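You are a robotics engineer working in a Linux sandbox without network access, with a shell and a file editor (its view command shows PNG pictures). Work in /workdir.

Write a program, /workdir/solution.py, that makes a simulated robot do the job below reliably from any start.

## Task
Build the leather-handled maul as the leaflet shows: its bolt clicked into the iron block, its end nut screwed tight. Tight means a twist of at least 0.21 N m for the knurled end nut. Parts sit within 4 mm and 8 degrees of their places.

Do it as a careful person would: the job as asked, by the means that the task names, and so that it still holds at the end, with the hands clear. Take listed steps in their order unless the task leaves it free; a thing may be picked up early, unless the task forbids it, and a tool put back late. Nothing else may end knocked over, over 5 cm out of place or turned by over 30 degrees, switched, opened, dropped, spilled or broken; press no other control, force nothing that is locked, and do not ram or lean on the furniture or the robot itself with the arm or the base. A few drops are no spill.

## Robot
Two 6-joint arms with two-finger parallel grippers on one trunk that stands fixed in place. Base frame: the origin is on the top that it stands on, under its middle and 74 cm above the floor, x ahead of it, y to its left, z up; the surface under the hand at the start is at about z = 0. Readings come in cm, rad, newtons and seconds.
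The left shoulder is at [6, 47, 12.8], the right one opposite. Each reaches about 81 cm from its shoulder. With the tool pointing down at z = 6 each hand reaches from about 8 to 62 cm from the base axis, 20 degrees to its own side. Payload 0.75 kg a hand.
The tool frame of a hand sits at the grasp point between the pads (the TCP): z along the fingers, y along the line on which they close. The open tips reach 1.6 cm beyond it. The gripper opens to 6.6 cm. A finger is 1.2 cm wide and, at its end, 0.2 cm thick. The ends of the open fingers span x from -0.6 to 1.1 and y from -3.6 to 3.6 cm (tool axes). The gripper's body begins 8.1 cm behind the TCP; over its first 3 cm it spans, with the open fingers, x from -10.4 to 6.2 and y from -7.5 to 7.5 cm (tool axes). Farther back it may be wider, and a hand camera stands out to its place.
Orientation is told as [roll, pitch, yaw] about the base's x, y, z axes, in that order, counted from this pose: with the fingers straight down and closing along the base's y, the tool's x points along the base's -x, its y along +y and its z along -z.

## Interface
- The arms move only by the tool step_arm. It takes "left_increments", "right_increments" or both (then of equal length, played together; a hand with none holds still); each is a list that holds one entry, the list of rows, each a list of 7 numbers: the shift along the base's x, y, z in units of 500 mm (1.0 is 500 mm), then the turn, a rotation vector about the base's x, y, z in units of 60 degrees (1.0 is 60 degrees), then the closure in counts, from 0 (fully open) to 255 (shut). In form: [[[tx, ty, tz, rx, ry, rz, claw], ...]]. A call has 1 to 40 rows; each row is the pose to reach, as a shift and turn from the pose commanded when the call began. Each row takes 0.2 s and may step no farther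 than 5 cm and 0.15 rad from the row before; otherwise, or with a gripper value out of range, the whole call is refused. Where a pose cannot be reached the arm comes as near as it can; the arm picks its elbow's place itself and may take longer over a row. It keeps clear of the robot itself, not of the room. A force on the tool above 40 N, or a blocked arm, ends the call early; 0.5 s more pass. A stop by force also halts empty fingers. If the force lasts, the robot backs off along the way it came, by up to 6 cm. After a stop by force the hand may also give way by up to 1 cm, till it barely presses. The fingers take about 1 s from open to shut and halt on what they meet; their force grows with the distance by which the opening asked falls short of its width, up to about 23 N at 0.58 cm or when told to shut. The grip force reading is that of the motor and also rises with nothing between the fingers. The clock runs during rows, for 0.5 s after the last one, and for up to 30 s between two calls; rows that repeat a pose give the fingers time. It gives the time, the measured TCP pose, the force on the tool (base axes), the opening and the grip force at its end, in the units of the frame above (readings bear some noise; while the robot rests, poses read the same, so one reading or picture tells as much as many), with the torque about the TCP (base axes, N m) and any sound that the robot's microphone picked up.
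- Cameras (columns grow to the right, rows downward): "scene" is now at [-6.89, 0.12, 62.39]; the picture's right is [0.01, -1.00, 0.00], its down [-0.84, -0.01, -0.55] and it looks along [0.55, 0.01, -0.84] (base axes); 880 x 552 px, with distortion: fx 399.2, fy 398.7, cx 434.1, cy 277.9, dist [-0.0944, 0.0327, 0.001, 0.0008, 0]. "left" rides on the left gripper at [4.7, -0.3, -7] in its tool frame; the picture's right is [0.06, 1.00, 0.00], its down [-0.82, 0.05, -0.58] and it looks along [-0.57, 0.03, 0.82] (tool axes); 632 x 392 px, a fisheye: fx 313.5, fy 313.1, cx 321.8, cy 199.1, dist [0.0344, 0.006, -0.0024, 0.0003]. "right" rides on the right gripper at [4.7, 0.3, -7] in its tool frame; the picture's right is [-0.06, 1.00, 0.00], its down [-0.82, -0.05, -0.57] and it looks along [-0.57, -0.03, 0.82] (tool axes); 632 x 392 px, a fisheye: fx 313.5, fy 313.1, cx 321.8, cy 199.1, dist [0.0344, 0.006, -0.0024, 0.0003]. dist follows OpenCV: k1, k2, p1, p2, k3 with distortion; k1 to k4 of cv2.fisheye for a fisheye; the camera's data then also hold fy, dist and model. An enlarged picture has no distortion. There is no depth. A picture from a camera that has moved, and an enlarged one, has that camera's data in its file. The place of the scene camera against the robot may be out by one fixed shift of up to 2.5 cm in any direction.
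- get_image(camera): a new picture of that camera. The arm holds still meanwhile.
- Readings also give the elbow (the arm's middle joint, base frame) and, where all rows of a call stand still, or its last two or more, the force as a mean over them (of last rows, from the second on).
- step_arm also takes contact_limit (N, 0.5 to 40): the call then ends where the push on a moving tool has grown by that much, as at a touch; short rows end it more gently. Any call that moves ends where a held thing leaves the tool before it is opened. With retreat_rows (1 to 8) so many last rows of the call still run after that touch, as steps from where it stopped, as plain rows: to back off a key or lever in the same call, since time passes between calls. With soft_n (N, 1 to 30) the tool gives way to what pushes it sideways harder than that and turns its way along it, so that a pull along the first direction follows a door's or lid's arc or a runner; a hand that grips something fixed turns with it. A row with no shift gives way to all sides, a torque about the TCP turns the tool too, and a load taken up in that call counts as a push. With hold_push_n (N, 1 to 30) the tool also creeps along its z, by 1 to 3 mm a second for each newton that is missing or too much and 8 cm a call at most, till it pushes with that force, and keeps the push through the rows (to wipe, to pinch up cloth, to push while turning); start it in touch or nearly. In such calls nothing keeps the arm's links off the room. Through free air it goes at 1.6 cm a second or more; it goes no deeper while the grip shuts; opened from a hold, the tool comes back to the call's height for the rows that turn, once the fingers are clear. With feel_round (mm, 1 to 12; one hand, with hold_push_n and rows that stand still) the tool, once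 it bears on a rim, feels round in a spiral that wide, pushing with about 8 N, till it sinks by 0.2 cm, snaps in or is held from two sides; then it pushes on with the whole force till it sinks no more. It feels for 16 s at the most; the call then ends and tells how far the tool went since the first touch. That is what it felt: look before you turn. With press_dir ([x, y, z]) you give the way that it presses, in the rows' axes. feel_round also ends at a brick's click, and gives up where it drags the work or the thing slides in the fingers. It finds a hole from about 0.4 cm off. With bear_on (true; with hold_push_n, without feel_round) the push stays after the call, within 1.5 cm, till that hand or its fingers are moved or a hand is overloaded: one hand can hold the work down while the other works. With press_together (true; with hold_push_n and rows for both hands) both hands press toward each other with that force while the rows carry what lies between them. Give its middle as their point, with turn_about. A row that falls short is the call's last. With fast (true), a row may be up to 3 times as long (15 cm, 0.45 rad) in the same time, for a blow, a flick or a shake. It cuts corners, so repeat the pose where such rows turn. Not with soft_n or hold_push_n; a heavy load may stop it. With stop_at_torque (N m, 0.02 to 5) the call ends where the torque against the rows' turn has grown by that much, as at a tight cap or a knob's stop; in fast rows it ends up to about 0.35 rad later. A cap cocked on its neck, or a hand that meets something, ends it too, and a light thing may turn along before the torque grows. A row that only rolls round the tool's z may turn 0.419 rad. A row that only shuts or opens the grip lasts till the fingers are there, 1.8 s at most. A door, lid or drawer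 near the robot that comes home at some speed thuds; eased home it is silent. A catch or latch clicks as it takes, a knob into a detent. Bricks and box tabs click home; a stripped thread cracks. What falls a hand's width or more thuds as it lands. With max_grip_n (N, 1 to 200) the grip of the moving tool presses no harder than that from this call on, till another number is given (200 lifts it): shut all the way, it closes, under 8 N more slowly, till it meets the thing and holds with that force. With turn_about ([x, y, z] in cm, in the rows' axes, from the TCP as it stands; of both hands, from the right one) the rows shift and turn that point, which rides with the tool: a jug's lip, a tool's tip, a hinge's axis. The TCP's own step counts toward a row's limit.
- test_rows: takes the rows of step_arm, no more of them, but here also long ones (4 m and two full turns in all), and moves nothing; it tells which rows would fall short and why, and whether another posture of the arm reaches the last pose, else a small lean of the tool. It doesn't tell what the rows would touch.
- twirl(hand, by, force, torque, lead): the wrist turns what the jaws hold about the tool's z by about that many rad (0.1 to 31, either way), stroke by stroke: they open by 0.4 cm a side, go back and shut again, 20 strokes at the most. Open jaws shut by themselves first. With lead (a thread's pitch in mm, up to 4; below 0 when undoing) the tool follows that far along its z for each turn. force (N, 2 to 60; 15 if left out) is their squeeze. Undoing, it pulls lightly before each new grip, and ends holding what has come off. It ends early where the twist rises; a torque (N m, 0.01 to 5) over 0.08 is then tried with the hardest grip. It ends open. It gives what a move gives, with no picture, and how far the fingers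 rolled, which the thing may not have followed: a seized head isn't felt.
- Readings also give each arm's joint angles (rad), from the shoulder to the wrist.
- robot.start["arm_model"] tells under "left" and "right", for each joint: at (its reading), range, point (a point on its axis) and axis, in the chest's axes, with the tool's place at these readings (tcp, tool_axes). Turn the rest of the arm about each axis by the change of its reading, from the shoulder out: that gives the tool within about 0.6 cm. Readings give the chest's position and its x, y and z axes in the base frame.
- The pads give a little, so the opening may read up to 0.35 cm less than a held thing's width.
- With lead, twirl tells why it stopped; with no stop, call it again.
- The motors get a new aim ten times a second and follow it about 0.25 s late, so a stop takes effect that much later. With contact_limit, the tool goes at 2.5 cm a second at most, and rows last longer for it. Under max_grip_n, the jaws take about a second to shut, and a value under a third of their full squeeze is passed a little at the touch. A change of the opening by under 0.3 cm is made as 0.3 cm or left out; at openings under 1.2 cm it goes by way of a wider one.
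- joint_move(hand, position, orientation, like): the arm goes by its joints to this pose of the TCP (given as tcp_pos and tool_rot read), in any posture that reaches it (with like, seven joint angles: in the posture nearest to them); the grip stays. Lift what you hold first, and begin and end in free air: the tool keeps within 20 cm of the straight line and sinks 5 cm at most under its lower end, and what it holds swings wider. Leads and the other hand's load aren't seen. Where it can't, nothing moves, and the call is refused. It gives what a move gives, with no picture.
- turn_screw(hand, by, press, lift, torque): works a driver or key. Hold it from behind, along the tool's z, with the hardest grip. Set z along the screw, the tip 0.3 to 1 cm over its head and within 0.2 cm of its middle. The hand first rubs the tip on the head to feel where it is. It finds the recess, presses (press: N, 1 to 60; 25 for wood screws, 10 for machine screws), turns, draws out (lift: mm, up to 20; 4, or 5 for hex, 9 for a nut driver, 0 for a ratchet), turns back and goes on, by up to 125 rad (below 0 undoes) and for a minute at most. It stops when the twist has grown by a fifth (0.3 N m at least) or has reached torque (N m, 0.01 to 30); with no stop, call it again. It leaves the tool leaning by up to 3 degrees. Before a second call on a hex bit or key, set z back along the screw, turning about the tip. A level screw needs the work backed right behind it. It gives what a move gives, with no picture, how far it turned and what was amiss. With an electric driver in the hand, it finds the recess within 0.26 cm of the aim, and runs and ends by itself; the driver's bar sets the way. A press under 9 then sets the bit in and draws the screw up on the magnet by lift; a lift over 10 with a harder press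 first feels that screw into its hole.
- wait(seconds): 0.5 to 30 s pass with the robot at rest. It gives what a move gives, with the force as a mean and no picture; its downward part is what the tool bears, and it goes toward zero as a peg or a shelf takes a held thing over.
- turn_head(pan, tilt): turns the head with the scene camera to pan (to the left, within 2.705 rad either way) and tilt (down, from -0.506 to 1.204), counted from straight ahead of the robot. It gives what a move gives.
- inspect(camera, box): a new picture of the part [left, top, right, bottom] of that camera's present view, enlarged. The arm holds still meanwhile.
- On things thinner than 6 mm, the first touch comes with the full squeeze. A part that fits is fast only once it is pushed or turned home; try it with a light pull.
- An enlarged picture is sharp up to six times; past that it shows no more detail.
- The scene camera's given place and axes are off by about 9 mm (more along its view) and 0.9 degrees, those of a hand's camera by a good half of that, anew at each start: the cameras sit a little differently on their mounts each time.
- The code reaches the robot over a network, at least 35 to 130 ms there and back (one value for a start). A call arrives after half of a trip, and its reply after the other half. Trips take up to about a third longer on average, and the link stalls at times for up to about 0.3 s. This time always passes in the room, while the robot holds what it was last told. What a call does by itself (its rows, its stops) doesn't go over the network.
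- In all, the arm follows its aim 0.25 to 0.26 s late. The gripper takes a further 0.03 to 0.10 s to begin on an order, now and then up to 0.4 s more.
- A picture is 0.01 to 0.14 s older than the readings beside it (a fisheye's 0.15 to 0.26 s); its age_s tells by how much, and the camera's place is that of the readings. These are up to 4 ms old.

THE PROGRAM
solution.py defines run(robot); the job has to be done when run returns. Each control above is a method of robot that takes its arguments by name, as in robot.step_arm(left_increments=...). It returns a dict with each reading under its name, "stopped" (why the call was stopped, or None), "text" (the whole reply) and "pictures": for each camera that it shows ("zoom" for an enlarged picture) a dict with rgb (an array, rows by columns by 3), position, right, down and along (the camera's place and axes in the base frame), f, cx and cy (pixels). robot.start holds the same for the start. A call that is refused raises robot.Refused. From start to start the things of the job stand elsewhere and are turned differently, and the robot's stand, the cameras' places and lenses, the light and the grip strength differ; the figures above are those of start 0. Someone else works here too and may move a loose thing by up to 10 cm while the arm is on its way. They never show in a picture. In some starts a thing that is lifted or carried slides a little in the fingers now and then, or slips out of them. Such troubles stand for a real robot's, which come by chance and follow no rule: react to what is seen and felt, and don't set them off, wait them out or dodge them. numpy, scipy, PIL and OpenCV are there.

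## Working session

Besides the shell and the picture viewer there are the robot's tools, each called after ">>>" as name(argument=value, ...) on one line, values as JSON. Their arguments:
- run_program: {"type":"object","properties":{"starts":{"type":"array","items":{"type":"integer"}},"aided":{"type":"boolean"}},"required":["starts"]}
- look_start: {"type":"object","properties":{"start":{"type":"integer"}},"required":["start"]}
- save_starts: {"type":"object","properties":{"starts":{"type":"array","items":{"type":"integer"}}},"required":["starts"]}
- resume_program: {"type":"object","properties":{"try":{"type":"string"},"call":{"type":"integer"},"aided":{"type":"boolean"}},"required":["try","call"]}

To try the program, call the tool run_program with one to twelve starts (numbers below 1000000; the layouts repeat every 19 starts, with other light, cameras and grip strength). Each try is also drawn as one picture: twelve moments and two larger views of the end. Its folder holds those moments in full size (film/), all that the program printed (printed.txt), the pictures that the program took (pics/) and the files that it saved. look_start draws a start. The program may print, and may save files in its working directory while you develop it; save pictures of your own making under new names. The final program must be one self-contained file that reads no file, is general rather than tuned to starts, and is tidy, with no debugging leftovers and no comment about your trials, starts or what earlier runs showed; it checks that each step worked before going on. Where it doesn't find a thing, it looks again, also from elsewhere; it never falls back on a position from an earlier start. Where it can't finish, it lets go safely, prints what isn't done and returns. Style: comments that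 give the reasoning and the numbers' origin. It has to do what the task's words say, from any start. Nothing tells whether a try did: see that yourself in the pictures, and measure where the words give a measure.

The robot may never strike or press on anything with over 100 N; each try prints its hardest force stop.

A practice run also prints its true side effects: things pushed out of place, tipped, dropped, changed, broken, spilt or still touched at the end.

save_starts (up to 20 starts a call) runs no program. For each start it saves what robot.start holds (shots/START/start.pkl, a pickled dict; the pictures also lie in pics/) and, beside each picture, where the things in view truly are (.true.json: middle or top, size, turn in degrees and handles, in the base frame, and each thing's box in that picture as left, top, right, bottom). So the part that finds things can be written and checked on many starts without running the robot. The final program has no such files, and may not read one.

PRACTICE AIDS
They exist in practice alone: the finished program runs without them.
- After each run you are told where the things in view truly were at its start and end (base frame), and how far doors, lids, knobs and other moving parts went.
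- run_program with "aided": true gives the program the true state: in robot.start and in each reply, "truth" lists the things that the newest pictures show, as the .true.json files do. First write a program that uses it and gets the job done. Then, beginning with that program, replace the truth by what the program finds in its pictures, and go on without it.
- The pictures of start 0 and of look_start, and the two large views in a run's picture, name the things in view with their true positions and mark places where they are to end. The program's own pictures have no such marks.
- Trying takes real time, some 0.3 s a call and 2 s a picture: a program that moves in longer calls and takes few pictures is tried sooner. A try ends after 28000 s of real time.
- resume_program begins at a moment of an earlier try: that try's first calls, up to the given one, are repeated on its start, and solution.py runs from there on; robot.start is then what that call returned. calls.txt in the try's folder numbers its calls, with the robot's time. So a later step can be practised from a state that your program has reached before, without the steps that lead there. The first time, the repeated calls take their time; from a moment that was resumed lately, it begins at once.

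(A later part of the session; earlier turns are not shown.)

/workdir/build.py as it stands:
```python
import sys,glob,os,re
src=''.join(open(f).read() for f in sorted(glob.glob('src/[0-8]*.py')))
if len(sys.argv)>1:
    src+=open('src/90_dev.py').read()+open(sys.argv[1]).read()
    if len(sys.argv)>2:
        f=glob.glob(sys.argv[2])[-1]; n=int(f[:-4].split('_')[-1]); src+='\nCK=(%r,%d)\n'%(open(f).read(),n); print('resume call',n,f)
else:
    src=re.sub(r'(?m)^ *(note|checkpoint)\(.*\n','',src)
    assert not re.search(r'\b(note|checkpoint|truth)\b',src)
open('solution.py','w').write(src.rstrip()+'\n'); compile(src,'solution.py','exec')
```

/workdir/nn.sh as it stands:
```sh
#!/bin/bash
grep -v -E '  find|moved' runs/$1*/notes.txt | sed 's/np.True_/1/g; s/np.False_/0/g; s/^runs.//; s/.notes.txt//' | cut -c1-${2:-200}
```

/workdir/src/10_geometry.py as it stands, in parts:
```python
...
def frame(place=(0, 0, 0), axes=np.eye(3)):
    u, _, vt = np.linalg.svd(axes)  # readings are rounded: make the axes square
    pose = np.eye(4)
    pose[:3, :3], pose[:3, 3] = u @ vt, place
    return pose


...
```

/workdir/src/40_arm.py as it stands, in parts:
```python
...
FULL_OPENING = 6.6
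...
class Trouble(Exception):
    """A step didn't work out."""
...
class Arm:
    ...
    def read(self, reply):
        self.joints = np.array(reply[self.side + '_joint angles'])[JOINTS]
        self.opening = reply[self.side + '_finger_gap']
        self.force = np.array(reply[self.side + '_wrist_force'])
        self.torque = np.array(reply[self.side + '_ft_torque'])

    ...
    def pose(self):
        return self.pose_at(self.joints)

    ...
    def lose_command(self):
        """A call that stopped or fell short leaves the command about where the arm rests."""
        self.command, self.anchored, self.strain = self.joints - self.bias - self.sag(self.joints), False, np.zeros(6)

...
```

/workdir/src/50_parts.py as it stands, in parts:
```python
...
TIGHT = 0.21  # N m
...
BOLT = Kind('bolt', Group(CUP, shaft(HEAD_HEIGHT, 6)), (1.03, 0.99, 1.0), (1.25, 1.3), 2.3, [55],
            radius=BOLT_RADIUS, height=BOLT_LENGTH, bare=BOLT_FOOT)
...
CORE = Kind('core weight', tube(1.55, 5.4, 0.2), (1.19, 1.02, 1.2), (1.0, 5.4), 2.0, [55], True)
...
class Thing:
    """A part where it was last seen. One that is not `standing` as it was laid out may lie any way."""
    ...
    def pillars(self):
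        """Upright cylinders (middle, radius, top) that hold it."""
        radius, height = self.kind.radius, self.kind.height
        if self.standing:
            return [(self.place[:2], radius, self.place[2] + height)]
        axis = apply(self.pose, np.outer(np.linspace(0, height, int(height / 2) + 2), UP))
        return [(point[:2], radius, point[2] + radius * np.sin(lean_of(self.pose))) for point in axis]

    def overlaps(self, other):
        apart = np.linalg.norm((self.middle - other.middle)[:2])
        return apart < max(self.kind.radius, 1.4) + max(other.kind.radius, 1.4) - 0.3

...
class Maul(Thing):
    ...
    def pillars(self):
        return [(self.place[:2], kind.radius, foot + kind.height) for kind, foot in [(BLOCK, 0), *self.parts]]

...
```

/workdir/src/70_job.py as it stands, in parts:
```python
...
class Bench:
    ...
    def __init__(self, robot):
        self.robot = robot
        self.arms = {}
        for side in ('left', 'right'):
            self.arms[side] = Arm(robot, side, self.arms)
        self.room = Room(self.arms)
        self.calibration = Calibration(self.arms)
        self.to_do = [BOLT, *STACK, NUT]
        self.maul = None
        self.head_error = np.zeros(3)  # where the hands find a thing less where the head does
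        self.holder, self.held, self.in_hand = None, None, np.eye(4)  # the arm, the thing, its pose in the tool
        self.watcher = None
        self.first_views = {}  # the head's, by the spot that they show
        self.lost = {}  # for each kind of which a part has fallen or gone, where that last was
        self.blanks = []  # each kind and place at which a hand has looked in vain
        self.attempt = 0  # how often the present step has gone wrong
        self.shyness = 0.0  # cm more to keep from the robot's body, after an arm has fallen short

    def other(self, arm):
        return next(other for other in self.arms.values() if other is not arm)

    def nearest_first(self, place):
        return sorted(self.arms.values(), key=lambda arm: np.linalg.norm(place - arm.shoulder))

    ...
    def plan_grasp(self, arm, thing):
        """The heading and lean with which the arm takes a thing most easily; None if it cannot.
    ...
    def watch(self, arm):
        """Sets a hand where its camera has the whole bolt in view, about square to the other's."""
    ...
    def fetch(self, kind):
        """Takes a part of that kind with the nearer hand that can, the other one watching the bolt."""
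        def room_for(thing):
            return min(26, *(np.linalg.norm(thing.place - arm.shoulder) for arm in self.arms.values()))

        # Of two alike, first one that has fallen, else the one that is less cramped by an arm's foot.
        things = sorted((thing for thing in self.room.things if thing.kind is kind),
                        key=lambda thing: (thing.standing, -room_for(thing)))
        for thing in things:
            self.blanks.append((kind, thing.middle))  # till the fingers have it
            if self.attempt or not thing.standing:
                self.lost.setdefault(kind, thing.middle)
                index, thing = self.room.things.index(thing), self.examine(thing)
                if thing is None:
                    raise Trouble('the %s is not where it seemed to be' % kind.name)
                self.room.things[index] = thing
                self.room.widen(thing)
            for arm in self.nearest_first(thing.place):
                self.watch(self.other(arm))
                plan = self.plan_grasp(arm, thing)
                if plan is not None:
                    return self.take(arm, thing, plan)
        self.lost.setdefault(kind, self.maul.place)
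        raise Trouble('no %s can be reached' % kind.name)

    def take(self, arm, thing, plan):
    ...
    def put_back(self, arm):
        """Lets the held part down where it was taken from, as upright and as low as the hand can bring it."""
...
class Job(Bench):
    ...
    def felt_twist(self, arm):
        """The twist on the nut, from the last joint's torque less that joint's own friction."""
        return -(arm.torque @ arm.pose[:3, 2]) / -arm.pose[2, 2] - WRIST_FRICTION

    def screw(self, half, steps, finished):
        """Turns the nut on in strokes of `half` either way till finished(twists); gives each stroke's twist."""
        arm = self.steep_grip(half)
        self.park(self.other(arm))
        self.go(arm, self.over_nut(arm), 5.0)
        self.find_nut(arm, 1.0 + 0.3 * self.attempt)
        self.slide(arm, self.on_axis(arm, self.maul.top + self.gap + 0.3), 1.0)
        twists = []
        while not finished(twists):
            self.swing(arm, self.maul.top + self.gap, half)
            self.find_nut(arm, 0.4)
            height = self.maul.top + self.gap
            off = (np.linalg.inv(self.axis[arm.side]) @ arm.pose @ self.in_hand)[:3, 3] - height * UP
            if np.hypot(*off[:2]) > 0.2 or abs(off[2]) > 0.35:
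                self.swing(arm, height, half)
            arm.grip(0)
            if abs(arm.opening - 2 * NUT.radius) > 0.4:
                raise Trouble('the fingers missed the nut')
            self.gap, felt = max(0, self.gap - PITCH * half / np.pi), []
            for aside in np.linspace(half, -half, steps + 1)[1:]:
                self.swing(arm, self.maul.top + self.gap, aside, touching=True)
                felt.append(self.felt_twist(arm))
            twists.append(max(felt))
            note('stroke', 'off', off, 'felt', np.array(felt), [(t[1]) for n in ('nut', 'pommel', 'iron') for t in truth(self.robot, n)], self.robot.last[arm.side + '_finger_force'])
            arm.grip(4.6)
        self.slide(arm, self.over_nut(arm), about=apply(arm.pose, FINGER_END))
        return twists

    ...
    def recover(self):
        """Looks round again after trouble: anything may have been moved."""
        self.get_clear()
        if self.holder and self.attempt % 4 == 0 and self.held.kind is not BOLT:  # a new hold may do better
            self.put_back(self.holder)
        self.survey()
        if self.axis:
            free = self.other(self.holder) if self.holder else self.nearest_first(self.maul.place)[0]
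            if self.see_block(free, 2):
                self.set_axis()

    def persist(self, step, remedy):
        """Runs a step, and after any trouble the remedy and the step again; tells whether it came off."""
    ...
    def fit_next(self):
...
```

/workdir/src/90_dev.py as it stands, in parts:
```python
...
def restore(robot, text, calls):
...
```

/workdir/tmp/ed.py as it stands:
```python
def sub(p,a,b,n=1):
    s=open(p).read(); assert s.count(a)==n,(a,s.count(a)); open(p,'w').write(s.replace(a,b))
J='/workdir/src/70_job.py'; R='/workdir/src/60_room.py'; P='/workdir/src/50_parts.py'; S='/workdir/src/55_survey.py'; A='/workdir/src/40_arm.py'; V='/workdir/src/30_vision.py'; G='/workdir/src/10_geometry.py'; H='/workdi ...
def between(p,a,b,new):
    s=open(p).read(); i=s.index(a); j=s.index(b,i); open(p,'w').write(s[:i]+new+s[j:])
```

```bash
cd /workdir; cp -r src src_bak6; cat > tmp/e1.py <<'EOF'
exec(open('/workdir/tmp/ed.py').read())
sub(P, '''    def overlaps(self, other):
''', '''    def gap_to(self, other):
        return min(np.linalg.norm(a - b) - r - s for a, r, _ in self.pillars() for b, s, _ in other.pillars())

    def overlaps(self, other):
''')
sub(J, '''        self.blanks = []  # each kind and place at which a hand has looked in vain
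''', '''        self.blanks = []  # each kind and place at which a hand has looked in vain
        self.vacated = []  # the poses from which standing parts were taken
''')
sub(J, '''        """Takes a part of that kind with the nearer hand that can, the other one watching the bolt."""
''', '''        """Takes a part of that kind; after trouble, a hand first has a good look at it."""
''')
sub(J, '''            for arm in self.nearest_first(thing.place):
                self.watch(self.other(arm))
                plan = self.plan_grasp(arm, thing)
                if plan is not None:
                    return self.take(arm, thing, plan)
        self.lost.setdefault(kind, self.maul.place)
        raise Trouble('no %s can be reached' % kind.name)
''', '''            if self.reach_for(thing):
                return
            self.make_room(thing)
        self.lost.setdefault(kind, self.maul.place)
        raise Trouble('no %s can be reached' % kind.name)

    def reach_for(self, thing):
        """Takes a thing with the nearer hand that can, the other one watching the bolt; tells whether one can."""
        for arm in self.nearest_first(thing.place):
            self.watch(self.other(arm))
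            plan = self.plan_grasp(arm, thing)
            if plan is not None:
                self.take(arm, thing, plan)
                return True
        return False

    def make_room(self, thing):
        """Sets a part that leaves no room for a finger beside a thing to where another has stood."""
        for part in sorted(self.room.things, key=thing.gap_to):
            if part.standing and part not in (thing, self.maul) and thing.gap_to(part) < 2.5:
                free = [pose for pose in self.vacated if min(map(Thing(part.kind, pose).gap_to, self.room.things)) > 1.5]
                if free and self.reach_for(part):
                    part.pose = min(free, key=lambda pose: np.linalg.norm(pose[:3, 3] - part.place))
                    self.put_back(self.holder)
                    raise Trouble('the %s was in the way' % part.kind.name)
''')
sub(J, '''        self.blanks = []
        heights''', '''        self.blanks = []
        if thing.standing and kind is not BOLT:
            self.vacated.append(thing.pose)
        heights''')
sub(J, '''        if self.holder and self.attempt % 4 == 0 and self.held.kind is not BOLT:  # a new hold may do better
            self.put_back(self.holder)
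''', '''        new_hold = self.attempt % 4 == 0 and BOLT not in self.to_do  # may do better, where three tries have failed
        if self.holder and (new_hold or self.held.kind is not self.to_do[0]):
            self.put_back(self.holder)
''')
sub(J, '''                felt.append(self.felt_twist(arm))
''', '''                felt.append(self.felt_twist(arm))
                if felt[-1] > 1.6 * TIGHT:  # at twice that twist, the block would turn on the table
                    break
''')
EOF
python3 tmp/e1.py
cat > xf.py <<'EOF'
def experiment(robot):
    job = restore(robot, CK[0], 106)
    job.vacated = [frame((20.8, 25.0, 0.4))]
    for arm in job.arms.values():
        arm.read(robot.start); arm.lose_command(); arm.claw = float(np.clip(255 * (1 - arm.opening / FULL_OPENING), 0, 255))
    core = next(t for t in job.room.things if t.kind is CORE); job.room.things.remove(core); job.vacated.append(core.pose)
    job.lost[CORE] = core.place; job.watcher = None
    first = [1]
    def step():
        if first: first.pop(); raise Trouble('DROPPED')
        job.fit_next()
    job.persist(step, job.recover)
    while len(job.to_do) > 8 and job.persist(job.fit_next, job.recover): pass
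    job.persist(job.put_away, job.get_clear)
EOF
python3 build.py xf.py 'runs/029_start64/ck_left11*'; ./nn.sh 029_start64 600 | grep -m1 survey; sed -n 100,108p runs/029_start64/calls.txt | cut -c1-150
```

```text
resume call 95 runs/029_start64/ck_left11_95.txt
[26] survey [('iron ', 0.82, [27.8, -5.2, 0.0]), ('end p', 0.79, [20.4, 27.0, 0.4]), ('ferru', 0.78, [20.3, 11.4, 0.4]), ('nylon', 0.78, [29.6, 12.3, 0.4]), ('end n', 0.77, [25.3, -39.9, 0.4]), ('tan r', 0.76, [29.1, -20.1, 0.4]), ('tan r', 0.75, [21.3, -26.5, 0.4]), ('bolt', 0.75, [29.9, 26.9, 0.4]), ('end p', 0.74, [20.3, 18.9, 0.4]), ('red r', 0.74, [29.7, -26.7, 0.4]), ('pomme', 0.72, [21.0, -33.9, 0.4]), ('black', 0.71, [29.4, -33.6, 0.4]), ('black', 0.71, [21.5, -19.6, 0.4]), ('core ', 0.64, [29.8, 19.4, 0.4])]
100 169.3 s step_arm
101 170.7 s step_arm
102 173.7 s step_arm
103 182.4 s step_arm
104 185.6 s step_arm
105 186.8 s step_arm
106 189.4 s wait
107 190.5 s step_arm
108 199.2 s step_arm
```

>>> resume_program(try="029_start64", call=106, aided=true)

```text
start 64: the program ran to its end; ended at 207 s after 7 calls; force stops 0; side effects: none; picture: runs/030_start64/film.png
truly, at the start (base frame, cm): iron block middle [28.5, -6.5, 1.8], turned 156.0 degrees; nylon maul head middle [30.1, 11.0, 3.2], turned -90.0 degrees; brass end plate middle [20.8, 25.5, 0.9], turned -90.0 degrees; brass end plate middle [20.8, 17.5, 0.9], turned -90.0 degrees; silver ferrule middle [20.8, 10.0, 1.2], turned -90.0 degrees; steel core weight middle [30.3, 18.0, 3.1], turned -90.0 degrees; tan leather grip ring middle [30.0, -21.6, 1.2], turned -91.0 degrees; black leather grip ring middle [21.5, -21.4, 1.2], turned -91.0 degrees; black leather grip ring middle [29.7, -35.6, 1.2], turned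 -91.0 degrees; red leather grip ring middle [29.8, -28.6, 1.2], turned -91.0 degrees; tan leather grip ring middle [21.4, -28.4, 1.2], turned -91.0 degrees; brass pommel middle [21.2, -35.9, 1.1], turned -91.0 degrees; long hex bolt middle [30.3, 25.5, 10.6], turned -90.0 degrees; knurled end nut middle [25.6, -42.0, 1.4], turned -91.0 degrees; head parts tray middle [25.3, 18.0, 0.9], turned -90.0 degrees; leaflet middle [52.2, -6.2, 13.3], turned -88.0 degrees
truly, at the end (base frame, cm): iron block middle [28.5, -6.5, 1.8], turned 156.0 degrees; nylon maul head middle [29.9, 10.8, 3.2], turned -90.0 degrees; brass end plate middle [28.6, -6.5, 4.1], turned -115.0 degrees; brass end plate middle [20.8, 17.5, 0.9], turned -90.0 degrees; silver ferrule middle [20.8, 10.0, 1.2], turned -90.0 degrees; steel core weight middle [31.9, 14.8, 1.9], turned 59.0 degrees; tan leather grip ring middle [30.0, -21.6, 1.2], turned -91.0 degrees; black leather grip ring middle [21.5, -21.4, 1.2], turned -91.0 degrees; black leather grip ring middle [29.7, -35.6, 1.2], turned -91.0 degrees; red leather grip ring middle [29.8, -28.6, 1.2], turned -91.0 degrees; tan leather grip ring middle [21.4, -28.4, 1.2], turned -91.0 degrees; brass pommel middle [21.2, -35.9, 1.1], turned -91.0 degrees; long hex bolt middle [28.5, -6.5, 12.4], turned -83.0 degrees; knurled end nut middle [25.6, -42.0, 1.4], turned -91.0 degrees; grip parts tray middle [25.3, -31.5, 0.7], turned -91.0 degrees; head parts tray middle [25.3, 18.0, 0.9], turned -90.0 degrees
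Trouble: DROPPED.
Trouble: 'scene'.
Trouble: 'scene'.
Trouble: 'scene'.
Trouble: 'scene'.
Trouble: 'scene'.
Trouble: 'scene'.
Trouble: 'scene'.
Trouble: no core weight can be reached.
Trouble: 'scene'.
Trouble: 'scene'.
Trouble: 'scene'.
Trouble: 'scene'.
Trouble: 'scene'.
Trouble: 'scene'.
Trouble: 'scene'.
```

```bash
cd /workdir; sed -i "s|^    job = restore(robot, CK\[0\], 106)|    job = restore(robot, CK[0], 106); robot.start = dict(robot.start, pictures=robot.get_image(camera='scene')['pictures'])|" xf.py; python3 build.py xf.py 'runs/029_start64/ck_left11*'
```

```text
resume call 95 runs/029_start64/ck_left11_95.txt
```

>>> resume_program(try="029_start64", call=106, aided=true)

```text
start 64: the program ran to its end; ended at 1476 s after 276 calls; force stops 0; side effects: none; picture: runs/031_start64/film.png
truly, at the start (base frame, cm): iron block middle [28.5, -6.5, 1.8], turned 156.0 degrees; nylon maul head middle [30.1, 11.0, 3.2], turned -90.0 degrees; brass end plate middle [20.8, 25.5, 0.9], turned -90.0 degrees; brass end plate middle [20.8, 17.5, 0.9], turned -90.0 degrees; silver ferrule middle [20.8, 10.0, 1.2], turned -90.0 degrees; steel core weight middle [30.3, 18.0, 3.1], turned -90.0 degrees; tan leather grip ring middle [30.0, -21.6, 1.2], turned -91.0 degrees; black leather grip ring middle [21.5, -21.4, 1.2], turned -91.0 degrees; black leather grip ring middle [29.7, -35.6, 1.2], turned -91.0 degrees; red leather grip ring middle [29.8, -28.6, 1.2], turned -91.0 degrees; tan leather grip ring middle [21.4, -28.4, 1.2], turned -91.0 degrees; brass pommel middle [21.2, -35.9, 1.1], turned -91.0 degrees; long hex bolt middle [30.3, 25.5, 10.6], turned -90.0 degrees; knurled end nut middle [25.6, -42.0, 1.4], turned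 -91.0 degrees; head parts tray middle [25.3, 18.0, 0.9], turned -90.0 degrees; leaflet middle [52.2, -6.2, 13.3], turned -88.0 degrees
truly, at the end (base frame, cm): iron block middle [28.5, -6.5, 1.8], turned 156.0 degrees; nylon maul head middle [28.5, -6.4, 7.3], turned -172.0 degrees; brass end plate middle [28.6, -6.5, 4.1], turned -115.0 degrees; brass end plate middle [28.5, -6.4, 10.6], turned -32.0 degrees; silver ferrule middle [20.8, 10.0, 1.2], turned -90.0 degrees; steel core weight middle [28.5, -6.4, 7.2], turned -84.0 degrees; tan leather grip ring middle [30.0, -21.6, 1.2], turned -91.0 degrees; black leather grip ring middle [21.5, -21.4, 1.2], turned -91.0 degrees; black leather grip ring middle [29.7, -35.6, 1.2], turned -91.0 degrees; red leather grip ring middle [29.8, -28.6, 1.2], turned -91.0 degrees; tan leather grip ring middle [21.4, -28.4, 1.2], turned -91.0 degrees; brass pommel middle [21.2, -35.9, 1.1], turned -91.0 degrees; long hex bolt middle [28.5, -6.5, 12.4], turned -83.0 degrees; knurled end nut middle [25.6, -42.0, 1.4], turned -91.0 degrees; grip parts tray middle [25.3, -31.5, 0.7], turned -91.0 degrees; head parts tray middle [25.3, 18.0, 0.9], turned -90.0 degrees
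Trouble: DROPPED.
Trouble: the core weight is not where it seemed to be.
Trouble: the core weight is not where it seemed to be.
Trouble: the core weight is not where it seemed to be.
Trouble: the nylon head was in the way.
```

```bash
cd /workdir; ./nn.sh 031_start64 330 | grep -v -E "see iron|sight" | cut -c1-330 | head -70
```

```text
[107] TROUBLE DROPPED 
[116] lost core weight [(0.29, [47.8, -20.5, 2.8], 42), (0.24, [38.2, -5.6, 3.2], 50), (0.45, [32.1, 16.0, 3.1], 56), (0.19, [28.2, -33.7, 3.3], 1)]
[118] lost core weight [(0.3, [48.8, -20.1, 3.2], 42), (0.27, [29.1, -33.8, 3.5], 3), (0.3, [33.6, -19.7, 1.6], 92), (0.22, [21.4, -20.4, 3.7], 4)]
[120] lost core weight [(0.28, [43.1, 12.3, 3.5], 53), (0.55, [30.8, 26.9, 2.1], 64), (0.24, [36.6, 6.7, 3.6], 51), (0.37, [17.3, 7.9, 2.0], 91)]
[122] lost core weight [(0.32, [8.3, -58.3, 3.4], 50), (0.31, [20.1, -42.7, 3.4], 65), (0.23, [20.0, -47.9, 3.2], 60), (0.18, [23.9, -48.3, 2.7], 60)]
[124] lost core weight [(0.48, [17.1, 7.1, 1.9], 90), (0.45, [31.0, 14.6, 2.9], 53), (0.41, [17.0, 26.3, 2.4], 65), (0.47, [32.4, 4.3, 1.9], 90)]
[126] lost core weight [(0.32, [38.0, 7.8, 3.0], 49), (0.27, [28.1, -33.8, 3.2], 1), (0.24, [20.3, -27.0, 3.6], 3), (0.2, [28.0, -26.9, 3.8], 2)]
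[128] lost core weight [(0.41, [39.1, -4.1, 3.1], 51), (0.25, [48.4, -20.1, 3.1], 41), (0.39, [32.1, -18.4, 2.5], 56), (0.2, [28.9, -33.7, 3.4], 2)]
[130] lost core weight [(0.59, [30.6, 26.9, 2.7], 64), (0.2, [37.6, -6.6, 3.2], 52), (0.11, [40.3, -12.8, 2.1], 89), (0.4, [32.7, 8.1, 2.0], 93)]
[132] lost core weight [(0.6, [32.6, -28.6, 2.5], 54), (0.24, [7.6, -57.3, 3.2], 54), (0.29, [20.2, -42.7, 3.2], 67), (0.23, [24.6, -41.9, 3.0], 61)]
[134] lost core weight [(0.57, [30.5, 26.5, 2.1], 68), (0.29, [5.8, 58.9, 2.8], 46), (0.42, [31.3, 15.0, 2.6], 55), (0.35, [16.9, 26.6, 2.3], 67)]
[134] survey [('tan r', 0.84, [22.8, -28.3, 0.4]), ('end n', 0.82, [27.7, -42.3, 0.4]), ('nylon', 0.79, [30.1, 9.6, 0.4]), ('ferru', 0.78, [21.0, 8.9, 0.4]), ('pomme', 0.76, [23.4, -36.0, 0.4]), ('tan r', 0.76, [30.5, -21.5, 0.4]), ('end p', 0.76, [21.0, 17.0, 0.4]), ('iron ', 0.74, [29.5, -6.5, 0.0]), ('black', 0.74, [30.2, -35
[141] examine core weight [(1.8, 0.38, [33.5, 31.6, 1.9], 62)] None [([31.9, 14.8, 1.9], 59.0, 90, -0.3)]
[143] examine core weight [(3.4, 0.52, [27.4, 29.8, 2.0], 71)] (0.37, [29.9, 26.7, 1.3], 73) [([31.9, 14.8, 1.9], 59.0, 90, -0.3)]
[145] examine core weight [(1.4, 0.37, [29.1, 29.0, 1.5], 62)] (0.37, [29.9, 26.7, 1.3], 73) [([31.9, 14.8, 1.9], 59.0, 90, -0.3)]
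[147] examine core weight [(3.7, 0.48, [30.6, 20.8, 1.2], 32)] (0.39, [32.6, 31.1, 1.8], 71) [([31.9, 14.8, 1.9], 59.0, 90, -0.3)]
[147] TROUBLE the core weight is not where it seemed to be 
[152] lost core weight [(0.11, [47.8, -19.4, 3.1], 49), (0.5, [38.2, -5.5, 3.2], 50), (0.23, [28.2, -33.6, 3.3], 1), (0.3, [32.1, -19.6, 2.2], 84)]
[154] lost core weight [(0.31, [49.0, -20.1, 3.0], 42), (0.3, [29.2, -27.3, 3.6], 3), (0.23, [29.0, -33.9, 3.5], 2), (0.24, [21.4, -20.5, 3.6], 4)]
[156] lost core weight [(0.5, [17.1, 7.9, 2.1], 91), (0.54, [30.9, 27.0, 2.0], 64), (0.46, [37.1, 6.8, 3.0], 51), (0.1, [43.6, 10.3, 2.9], 53)]
[158] lost core weight [(0.32, [8.3, -58.5, 3.2], 50), (0.28, [30.0, -34.6, 4.2], 34), (0.24, [21.6, -27.5, 3.7], 7), (0.22, [20.2, -42.9, 3.1], 65)]
[160] lost core weight [(0.48, [17.1, 7.1, 2.0], 90), (0.45, [16.6, 26.2, 2.6], 65), (0.49, [20.0, 31.6, 3.1], 67), (0.38, [24.4, 1.9, 2.2], 92)]
[162] lost core weight [(0.56, [37.7, 7.8, 3.4], 49), (0.29, [28.3, -27.2, 3.3], 2), (0.23, [27.6, -33.4, 3.9], 0), (0.2, [20.2, -27.0, 3.7], 3)]
[164] lost core weight [(0.4, [39.2, -4.1, 2.9], 51), (0.25, [48.4, -20.0, 3.1], 41), (0.24, [28.9, -33.7, 3.4], 2), (0.2, [29.1, -27.1, 3.5], 3)]
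[166] lost core weight [(0.59, [30.7, 27.1, 2.5], 64), (0.46, [38.0, -6.7, 2.7], 52), (0.53, [17.9, 27.1, 2.7], 64), (0.39, [32.5, 8.1, 2.3], 93)]
[168] lost core weight [(0.38, [20.3, -42.9, 2.8], 67), (0.2, [32.5, -36.2, 2.9], 65), (0.28, [24.2, -42.0, 3.0], 61), (0.23, [30.5, -42.1, 2.9], 61)]
[170] lost core weight [(0.35, [5.8, 58.7, 3.1], 46), (0.53, [30.5, 26.5, 2.1], 68), (0.4, [17.1, 26.6, 2.4], 68), (0.36, [27.6, 26.3, 2.7], 67)]
[170] survey [('tan r', 0.85, [22.7, -28.3, 0.4]), ('end n', 0.8, [27.7, -42.3, 0.4]), ('ferru', 0.79, [21.0, 9.5, 0.4]), ('nylon', 0.79, [30.1, 9.6, 0.4]), ('pomme', 0.75, [23.4, -36.0, 0.4]), ('end p', 0.75, [21.0, 17.0, 0.4]), ('iron ', 0.75, [29.3, -6.4, 0.0]), ('tan r', 0.74, [30.5, -21.5, 0.4]), ('black', 0.73, [30.0, -35.
[177] examine core weight [(2.2, 0.43, [32.8, 10.8, 1.7], 42)] None [([31.9, 14.8, 1.9], 59.0, 90, -0.3)]
[179] examine core weight [(2.6, 0.39, [33.1, 12.0, 1.9], 64)] None [([31.9, 14.8, 1.9], 59.0, 90, -0.3)]
[181] examine core weight [(2.9, 0.38, [44.3, 10.2, 1.1], 76)] None [([31.9, 14.8, 1.9], 59.0, 90, -0.3)]
[181] TROUBLE the core weight is not where it seemed to be 
[186] lost core weight [(0.31, [47.4, -20.3, 3.3], 42), (0.23, [38.6, -5.6, 2.6], 50), (0.17, [44.2, 13.0, 3.2], 52), (0.19, [27.9, -33.5, 3.6], 1)]
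[188] lost core weight [(0.31, [49.0, -20.1, 3.0], 42), (0.4, [33.4, -19.5, 2.0], 88), (0.24, [29.1, -33.9, 3.4], 3), (0.24, [21.4, -20.5, 3.7], 4)]
[190] lost core weight [(0.59, [30.7, 26.9, 2.2], 64), (0.45, [17.3, 8.0, 1.4], 91), (0.47, [36.9, 6.8, 3.2], 51), (0.38, [32.5, 7.9, 2.0], 88)]
[192] lost core weight [(0.3, [21.6, -27.5, 3.6], 7), (0.24, [7.0, -58.4, 2.2], 90), (0.29, [20.6, -18.3, 3.1], 64), (0.19, [20.0, -47.9, 3.2], 60)]
[194] lost core weight [(0.5, [16.9, 7.4, 2.4], 90), (0.45, [16.5, 25.9, 3.3], 65), (0.5, [20.1, 31.6, 2.9], 67), (0.38, [24.2, 1.9, 2.5], 92)]
[196] lost core weight [(0.57, [38.1, 7.8, 3.0], 49), (0.3, [28.0, -26.9, 3.8], 1), (0.23, [27.7, -33.4, 3.8], 0), (0.21, [20.3, -26.9, 3.6], 3)]
[198] lost core weight [(0.41, [39.2, -4.1, 2.8], 51), (0.25, [48.4, -20.0, 3.1], 41), (0.27, [29.4, -27.3, 3.2], 5), (0.19, [28.6, -33.6, 3.8], 2)]
[200] lost core weight [(0.59, [30.5, 26.9, 2.9], 64), (0.46, [37.6, -6.7, 3.3], 52), (0.12, [40.5, -12.9, 1.8], 89), (0.48, [17.9, 27.3, 2.3], 63)]
[202] lost core weight [(0.28, [7.5, -57.2, 3.3], 54), (0.26, [29.5, -34.1, 3.6], 4), (0.3, [20.2, -42.7, 3.1], 67), (0.23, [24.3, -42.0, 2.9], 61)]
[204] lost core weight [(0.57, [30.4, 26.5, 2.2], 68), (0.3, [5.8, 58.9, 2.8], 46), (0.42, [31.3, 15.2, 2.6], 55), (0.36, [16.8, 26.5, 2.4], 67)]
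[204] survey [('tan r', 0.85, [22.8, -28.3, 0.4]), ('end n', 0.81, [27.7, -42.3, 0.4]), ('nylon', 0.78, [31.3, 11.0, 0.4]), ('ferru', 0.78, [21.0, 8.9, 0.4]), ('pomme', 0.76, [23.4, -36.0, 0.4]), ('end p', 0.76, [21.0, 16.5, 0.4]), ('red r', 0.75, [30.6, -28.7, 0.4]), ('tan r', 0.75, [30.8, -21.7, 0.4]), ('iron ', 0.74, [29.6, -
[211] examine core weight [(0.4, 0.31, [16.8, 12.0, 2.3], 82)] None [([31.9, 14.8, 1.9], 59.0, 90, -0.3)]
[213] examine core weight [(1.7, 0.37, [17.4, 12.1, 1.9], 63)] (0.33, [17.0, 11.3, 0.5], 46) [([31.9, 14.8, 1.9], 59.0, 90, -0.3)]
[215] examine core weight [(1.7, 0.4, [18.5, 9.3, 2.3], 76)] (0.37, [17.7, 12.1, 1.6], 63) [([31.9, 14.8, 1.9], 59.0, 90, -0.3)]
[217] examine core weight [] (0.37, [17.7, 12.1, 1.6], 63) [([31.9, 14.8, 1.9], 59.0, 90, -0.3)]
[217] TROUBLE the core weight is not where it seemed to be 
[222] lost core weight [(0.11, [46.0, -20.5, 3.5], 27), (0.24, [38.3, -5.6, 2.9], 50), (0.02, [49.4, -21.2, 2.4], 75), (0.18, [27.9, -33.5, 3.6], 1)]
[224] lost core weight [(0.3, [48.6, -20.0, 3.4], 42), (0.27, [29.1, -33.8, 3.5], 3), (0.26, [29.5, -20.6, 3.7], 6), (0.15, [5.4, -58.0, 2.1], 92)]
[226] lost core weight [(0.55, [37.0, 6.8, 3.0], 51), (0.54, [30.9, 27.0, 1.9], 64), (0.42, [21.2, 7.9, 2.0], 88), (0.05, [42.7, 11.5, 2.2], 79)]
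[228] lost core weight [(0.32, [8.3, -58.4, 3.3], 50), (0.28, [30.2, -34.7, 4.0], 34), (0.23, [20.0, -48.0, 3.0], 60), (0.2, [14.0, -38.3, 2.8], 63)]
[230] lost core weight [(0.48, [17.0, 7.1, 2.0], 90), (0.45, [16.6, 25.9, 3.3], 65), (0.52, [32.5, 4.3, 1.8], 90), (0.41, [-8.6, 42.6, 3.1], 58)]
[232] lost core weight [(0.56, [37.7, 7.8, 3.4], 49), (0.27, [27.6, -33.4, 3.9], 0), (0.24, [20.3, -26.9, 3.6], 3), (0.21, [28.0, -27.0, 3.8], 1)]
[234] lost core weight [(0.43, [38.9, -4.1, 3.3], 51), (0.26, [48.4, -20.1, 3.0], 41), (0.38, [32.2, -18.3, 2.4], 56), (0.2, [28.9, -33.8, 3.5], 2)]
[236] lost core weight [(0.59, [30.8, 27.2, 2.3], 64), (0.47, [37.4, -6.6, 3.4], 52), (0.19, [44.6, 11.8, 1.4], 86), (0.43, [18.7, 26.9, 3.0], 64)]
[238] lost core weight [(0.28, [7.4, -57.0, 3.6], 54), (0.35, [20.3, -42.9, 2.9], 67), (0.16, [32.6, -36.3, 2.8], 66), (0.23, [24.1, -41.9, 3.1], 61)]
[240] lost core weight [(0.52, [31.5, 15.0, 2.3], 55), (0.52, [30.4, 26.4, 2.3], 68), (0.4, [16.6, 26.3, 3.0], 67), (0.22, [4.2, 58.2, 2.4], 86)]
[240] survey [('tan r', 0.89, [22.7, -28.3, 0.4]), ('ferru', 0.78, [21.0, 8.9, 0.4]), ('end n', 0.78, [27.6, -42.2, 0.4]), ('nylon', 0.78, [30.1, 9.6, 0.4]), ('pomme', 0.77, [23.4, -36.0, 0.4]), ('end p', 0.76, [21.0, 16.5, 0.4]), ('iron ', 0.74, [29.3, -6.5, 0.0]), ('tan r', 0.74, [30.5, -21.5, 0.4]), ('red r', 0.74, [30.3, -28
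[247] examine core weight [(11.1, 0.63, [34.6, 13.1, 2.0], 90)] None [([31.9, 14.8, 1.9], 59.0, 90, -0.3)]
[249] examine core weight [(13.0, 0.73, [30.0, 15.9, 2.0], 90)] (0.73, [30.0, 15.9, 2.0], 90) [([31.9, 14.8, 1.9], 59.0, 90, -0.3)]
[251] plan left core weight inf 4.36 55.0
[253] plan right core weight inf -117.14 55.0
[255] plan left nylon head 0.97 101.17 55.0
[257] see nylon head 0.76 [0.07 0.95 0.  ] z 0.0 lean 0.16
[257] plan left nylon head 1.98 108.43 55.0
[259] see nylon head 0.79 [-0.01 -0.03 -0.04] z -0.03 lean 0.09
[261] see nylon head 0.75 [ 0.02  0.05 -0.1 ] z -0.12 lean 0.2
[262] miss [-0.11 -0.04 -0.12]
[263] took nylon head [52. 55.] gap 5.45 squeeze 33.0
```

```bash
cd /workdir; python3 build.py; wc -l solution.py; awk 'length>120{print FILENAME":"NR": "length": "$0}' solution.py; cat > tmp/lint.py <<'EOF'
import ast,re,collections
src=open('/workdir/solution.py').read(); t=ast.parse(src)
loads=collections.Counter(n.id for n in ast.walk(t) if isinstance(n,ast.Name) and isinstance(n.ctx,ast.Load))
attr=collections.Counter(n.attr for n in ast.walk(t) if isinstance(n,ast.Attribute) and isinstance(n.ctx,ast.Load))
for n in ast.walk(t):
    if isinstance(n,(ast.FunctionDef,ast.ClassDef)) and not loads[n.name] and not attr[n.name] and not n.name.startswith('__'): print('unused def',n.name)
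    if isinstance(n,ast.Attribute) and isinstance(n.ctx,ast.Store) and not attr[n.attr]: print('unused attr',n.attr)
    if isinstance(n,(ast.Import,ast.ImportFrom)):
        for a in n.names:
            if not loads[a.asname or a.name]: print('unused import',a.name)
for n in t.body:
    if isinstance(n,ast.Assign):
        for x in ast.walk(n):
            if isinstance(x,ast.Name) and isinstance(x.ctx,ast.Store) and not loads[x.id]: print('unused global',x.id)
for f in ast.walk(t):
    if isinstance(f,ast.FunctionDef):
        l={x.id for x in ast.walk(f) if isinstance(x,ast.Name) and isinstance(x.ctx,ast.Load)}
        s={x.id for x in ast.walk(f) if isinstance(x,ast.Name) and isinstance(x.ctx,ast.Store)}|{a.arg for a in f.args.args}
        u=s-l-{'_','self'}
        if u: print('unused local',f.name,u)
EOF
python3 tmp/lint.py
```

```text
1983 solution.py
solution.py:274: 121:         return View({'rgb': rgb, 'f': self.focal[0] * share, 'fy': self.focal[1] * share, 'cx': cx, 'cy': cy}, self.pose)
solution.py:410: 121:     fits = [Fit(view, shape, start, slack, solids, reaches) for start in search(view, shape, pose, reach, depth, solids)]
solution.py:767: 121: NUT = Kind('end nut', Turned([(0.5, 0.07), (0.5, 0.06), (0.56, 0), (1.45, 0), (1.45, 1.6), (0, 1.9)]), BRASS, (1.2, 1.6),
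solution.py:829: 133:         lowest = max(min(TRAY_RIM + 0.1, apply(self.pose, hold)[2] - 0.3), apply(self.pose, self.shape.corners())[:, 2].min() + 0.12)
solution.py:960: 125:             for lean in leans for yaw in np.linspace(0, 2 * np.pi, int(2 * np.pi * np.sin(lean) / step) + 1, endpoint=False)]
solution.py:964: 121:     """A part that may lie any way in an enlarged view, with its middle where `allowed`: (merit, fit), the best first."""
solution.py:971: 129:         if min(alike, key=lambda other: colour_error(view, other, fit.pose)) is not kind or not allowed(apply(fit.pose, centre)):
solution.py:975: 128:             evidence += 4 * max(Fit(view, HEAD, fit.pose @ frame(axes=rotation(yaw * UP)), [0.1] * 6, solids, (4, 2.5)).evidence
solution.py:983: 122:             if len(chosen) < count and len(near) < per_place and all(other[:3, 2] @ pose[:3, 2] < 0.96 for other in near):
solution.py:992: 124:         starts += [(score, moved(pose, place)) for score, place in likely_places(small, maps, kind.bare, 12, pose, level, 4)
solution.py:995: 121:     for _ in range(3):  # shadows and highlights mislead the small copy, so the best fits are tried again a little turned
solution.py:1118: 124:         gaps = [centres[..., 2] - np.where(low, floor, TRAY_RIM), to_pillar(centres, (0, 0), 5.5, 3)]  # table, trunk's foot
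solution.py:1131: 130:         own = np.min([to_pillar(as_read, arm.shoulder[:2], 11.2, 7.9), to_pillar(as_read, arm.shoulder[:2] - (14.5, 0), 7.1, 7.9),
solution.py:1338: 130:                 known = [thing for score, thing in self.choose(found, wanted) if score > 0.62 and thing.kind not in (kind, BLOCK)]
solution.py:1354: 127:         if np.linalg.norm(block.place - self.maul.place) > 2.5:  # the head is good to 2 cm; within that, the hands know better
solution.py:1438: 126:         paths = [None] if joints is None else [arm.line(moved(grasp, shift), joints) for shift in (-6 * grasp[:3, 2], 7 * UP)]
solution.py:1447: 125:         return (2 * max(0, 2 - room) + 2.5 * max(0, 2.8 - own) + 5 * max(0, 0.6 - path[:, 4].min()) + 4 * max(0, 0.2 - slack)
solution.py:1466: 125:                     if grasp[2, 2] < -0.5 and abs(grasp[2, 1]) < 0.4:  # the fingers point down, and the jaws are about level
solution.py:1467: 136:                         plans.append((penalty + 8 * abs(grasp[2, 1]) + self.awkwardness(arm, grasp, thing), heading, tilt, end_up.pose))
solution.py:1519: 121:                 free = [pose for pose in self.vacated if min(map(Thing(part.kind, pose).gap_to, self.room.things)) > 1.5]
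solution.py:1574: 135:                 drop = max(0, (np.where(hand[:, 3], TRAY_RIM + 0.3, ground + 0.1) + hand[:, 3] - apply(pose, hand[:, :3])[:, 2]).max())
solution.py:1732: 130:                 self.slide(arm, self.on_axis(arm, level - max(depth, 0.6), keyed=keyed), 0.25, touching=True, push=nudge * inward)
solution.py:1802: 125:                     if arm.line(self.on_axis(arm, height, bearing + aside - 0.1), about=self.maul.place) is not None), start)
solution.py:1884: 121:             raise Trouble('the nut has taken %.2f N m, and stands %.1f mm over the pommel' % (self.twist, 10 * self.gap))
unused def run
unused attr force
unused local edges {'eye'}
unused local lowest {'arm'}
```

```bash
cd /workdir; cat runs/02[6-9]_start*/notes.txt | grep SOUND | sed 's/^\[[0-9]*\] //' | sed 's/[0-9.]\+/N/g' | sort | uniq -c | sort -rn | head -20; cat runs/026_start*/notes.txt | grep -h "push " | cut -c1-150 | head -40
```

```text
     26 SOUND heard snap
      4 SOUND heard thud
[67] push 8 [] 2.3 [-0.4 -3.2 13.1] []
[68] push 14 ['snap'] 2.29 [ 0.8 -3.4 16.4] []
[79] push 8 [] 2.51 [-1.   4.3 10.1] []
[80] push 14 [] 2.42 [-2.   4.8 16.6] []
[81] push 20 ['snap'] 2.24 [-1.3  5.  20.6] []
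[70] push 8 [] 2.44 [ 0.1 -2.8 11.3] []
[71] push 14 ['snap'] 2.33 [ 1.8 -5.4 17.9] []
[70] push 8 [] 2.34 [-0.5  3.2  8.1] []
[71] push 14 [] 2.32 [-1.4 -2.1 14.9] []
[72] push 20 ['snap'] 2.28 [ 0.  -1.4 20.7] []
[70] push 8 [] 2.39 [-0.4 -4.1 11.1] []
[71] push 14 ['snap'] 2.31 [-0.2 -3.8 17.7] []
[79] push 8 [] 2.38 [0.1 0.1 3.8] []
[80] push 14 [] 2.43 [ 1.9 -1.5  9.9] []
[81] push 20 ['snap'] 2.27 [ 2. -6. 13.] []
[71] push 8 [] 2.33 [-1.2  3.6  7.9] []
[72] push 14 [] 2.33 [-0.2  3.9 15.1] []
[73] push 20 ['snap'] 2.2 [-1.3 -2.1 20.5] []
[70] push 8 [] 2.35 [-1.3  3.8 10.4] []
[71] push 14 ['snap'] 2.29 [ 1.2 -5.  16.9] []
[76] push 8 [] 2.48 [-0.1 -0.4 10.9] []
[77] push 14 [] 2.47 [ 1.6 -4.1 14.5] []
[78] push 20 ['snap'] 2.29 [ 1.8 -1.4 16.5] []
[74] push 8 [] 2.44 [-0.3 -1.  10.2] []
[75] push 14 ['snap'] 2.34 [ 2.2 -5.6 14.2] []
[75] push 8 [] 2.41 [-0.3  0.2  9.2] []
[76] push 14 [] 2.41 [-1.3 -2.3 15.8] []
[77] push 20 ['snap'] 2.27 [ 0.4 -4.4 22.9] []
[67] push 8 [] 2.41 [-2.  -3.  11.3] []
[68] push 14 ['snap'] 2.27 [-1.9 -0.9 18.1] []
```

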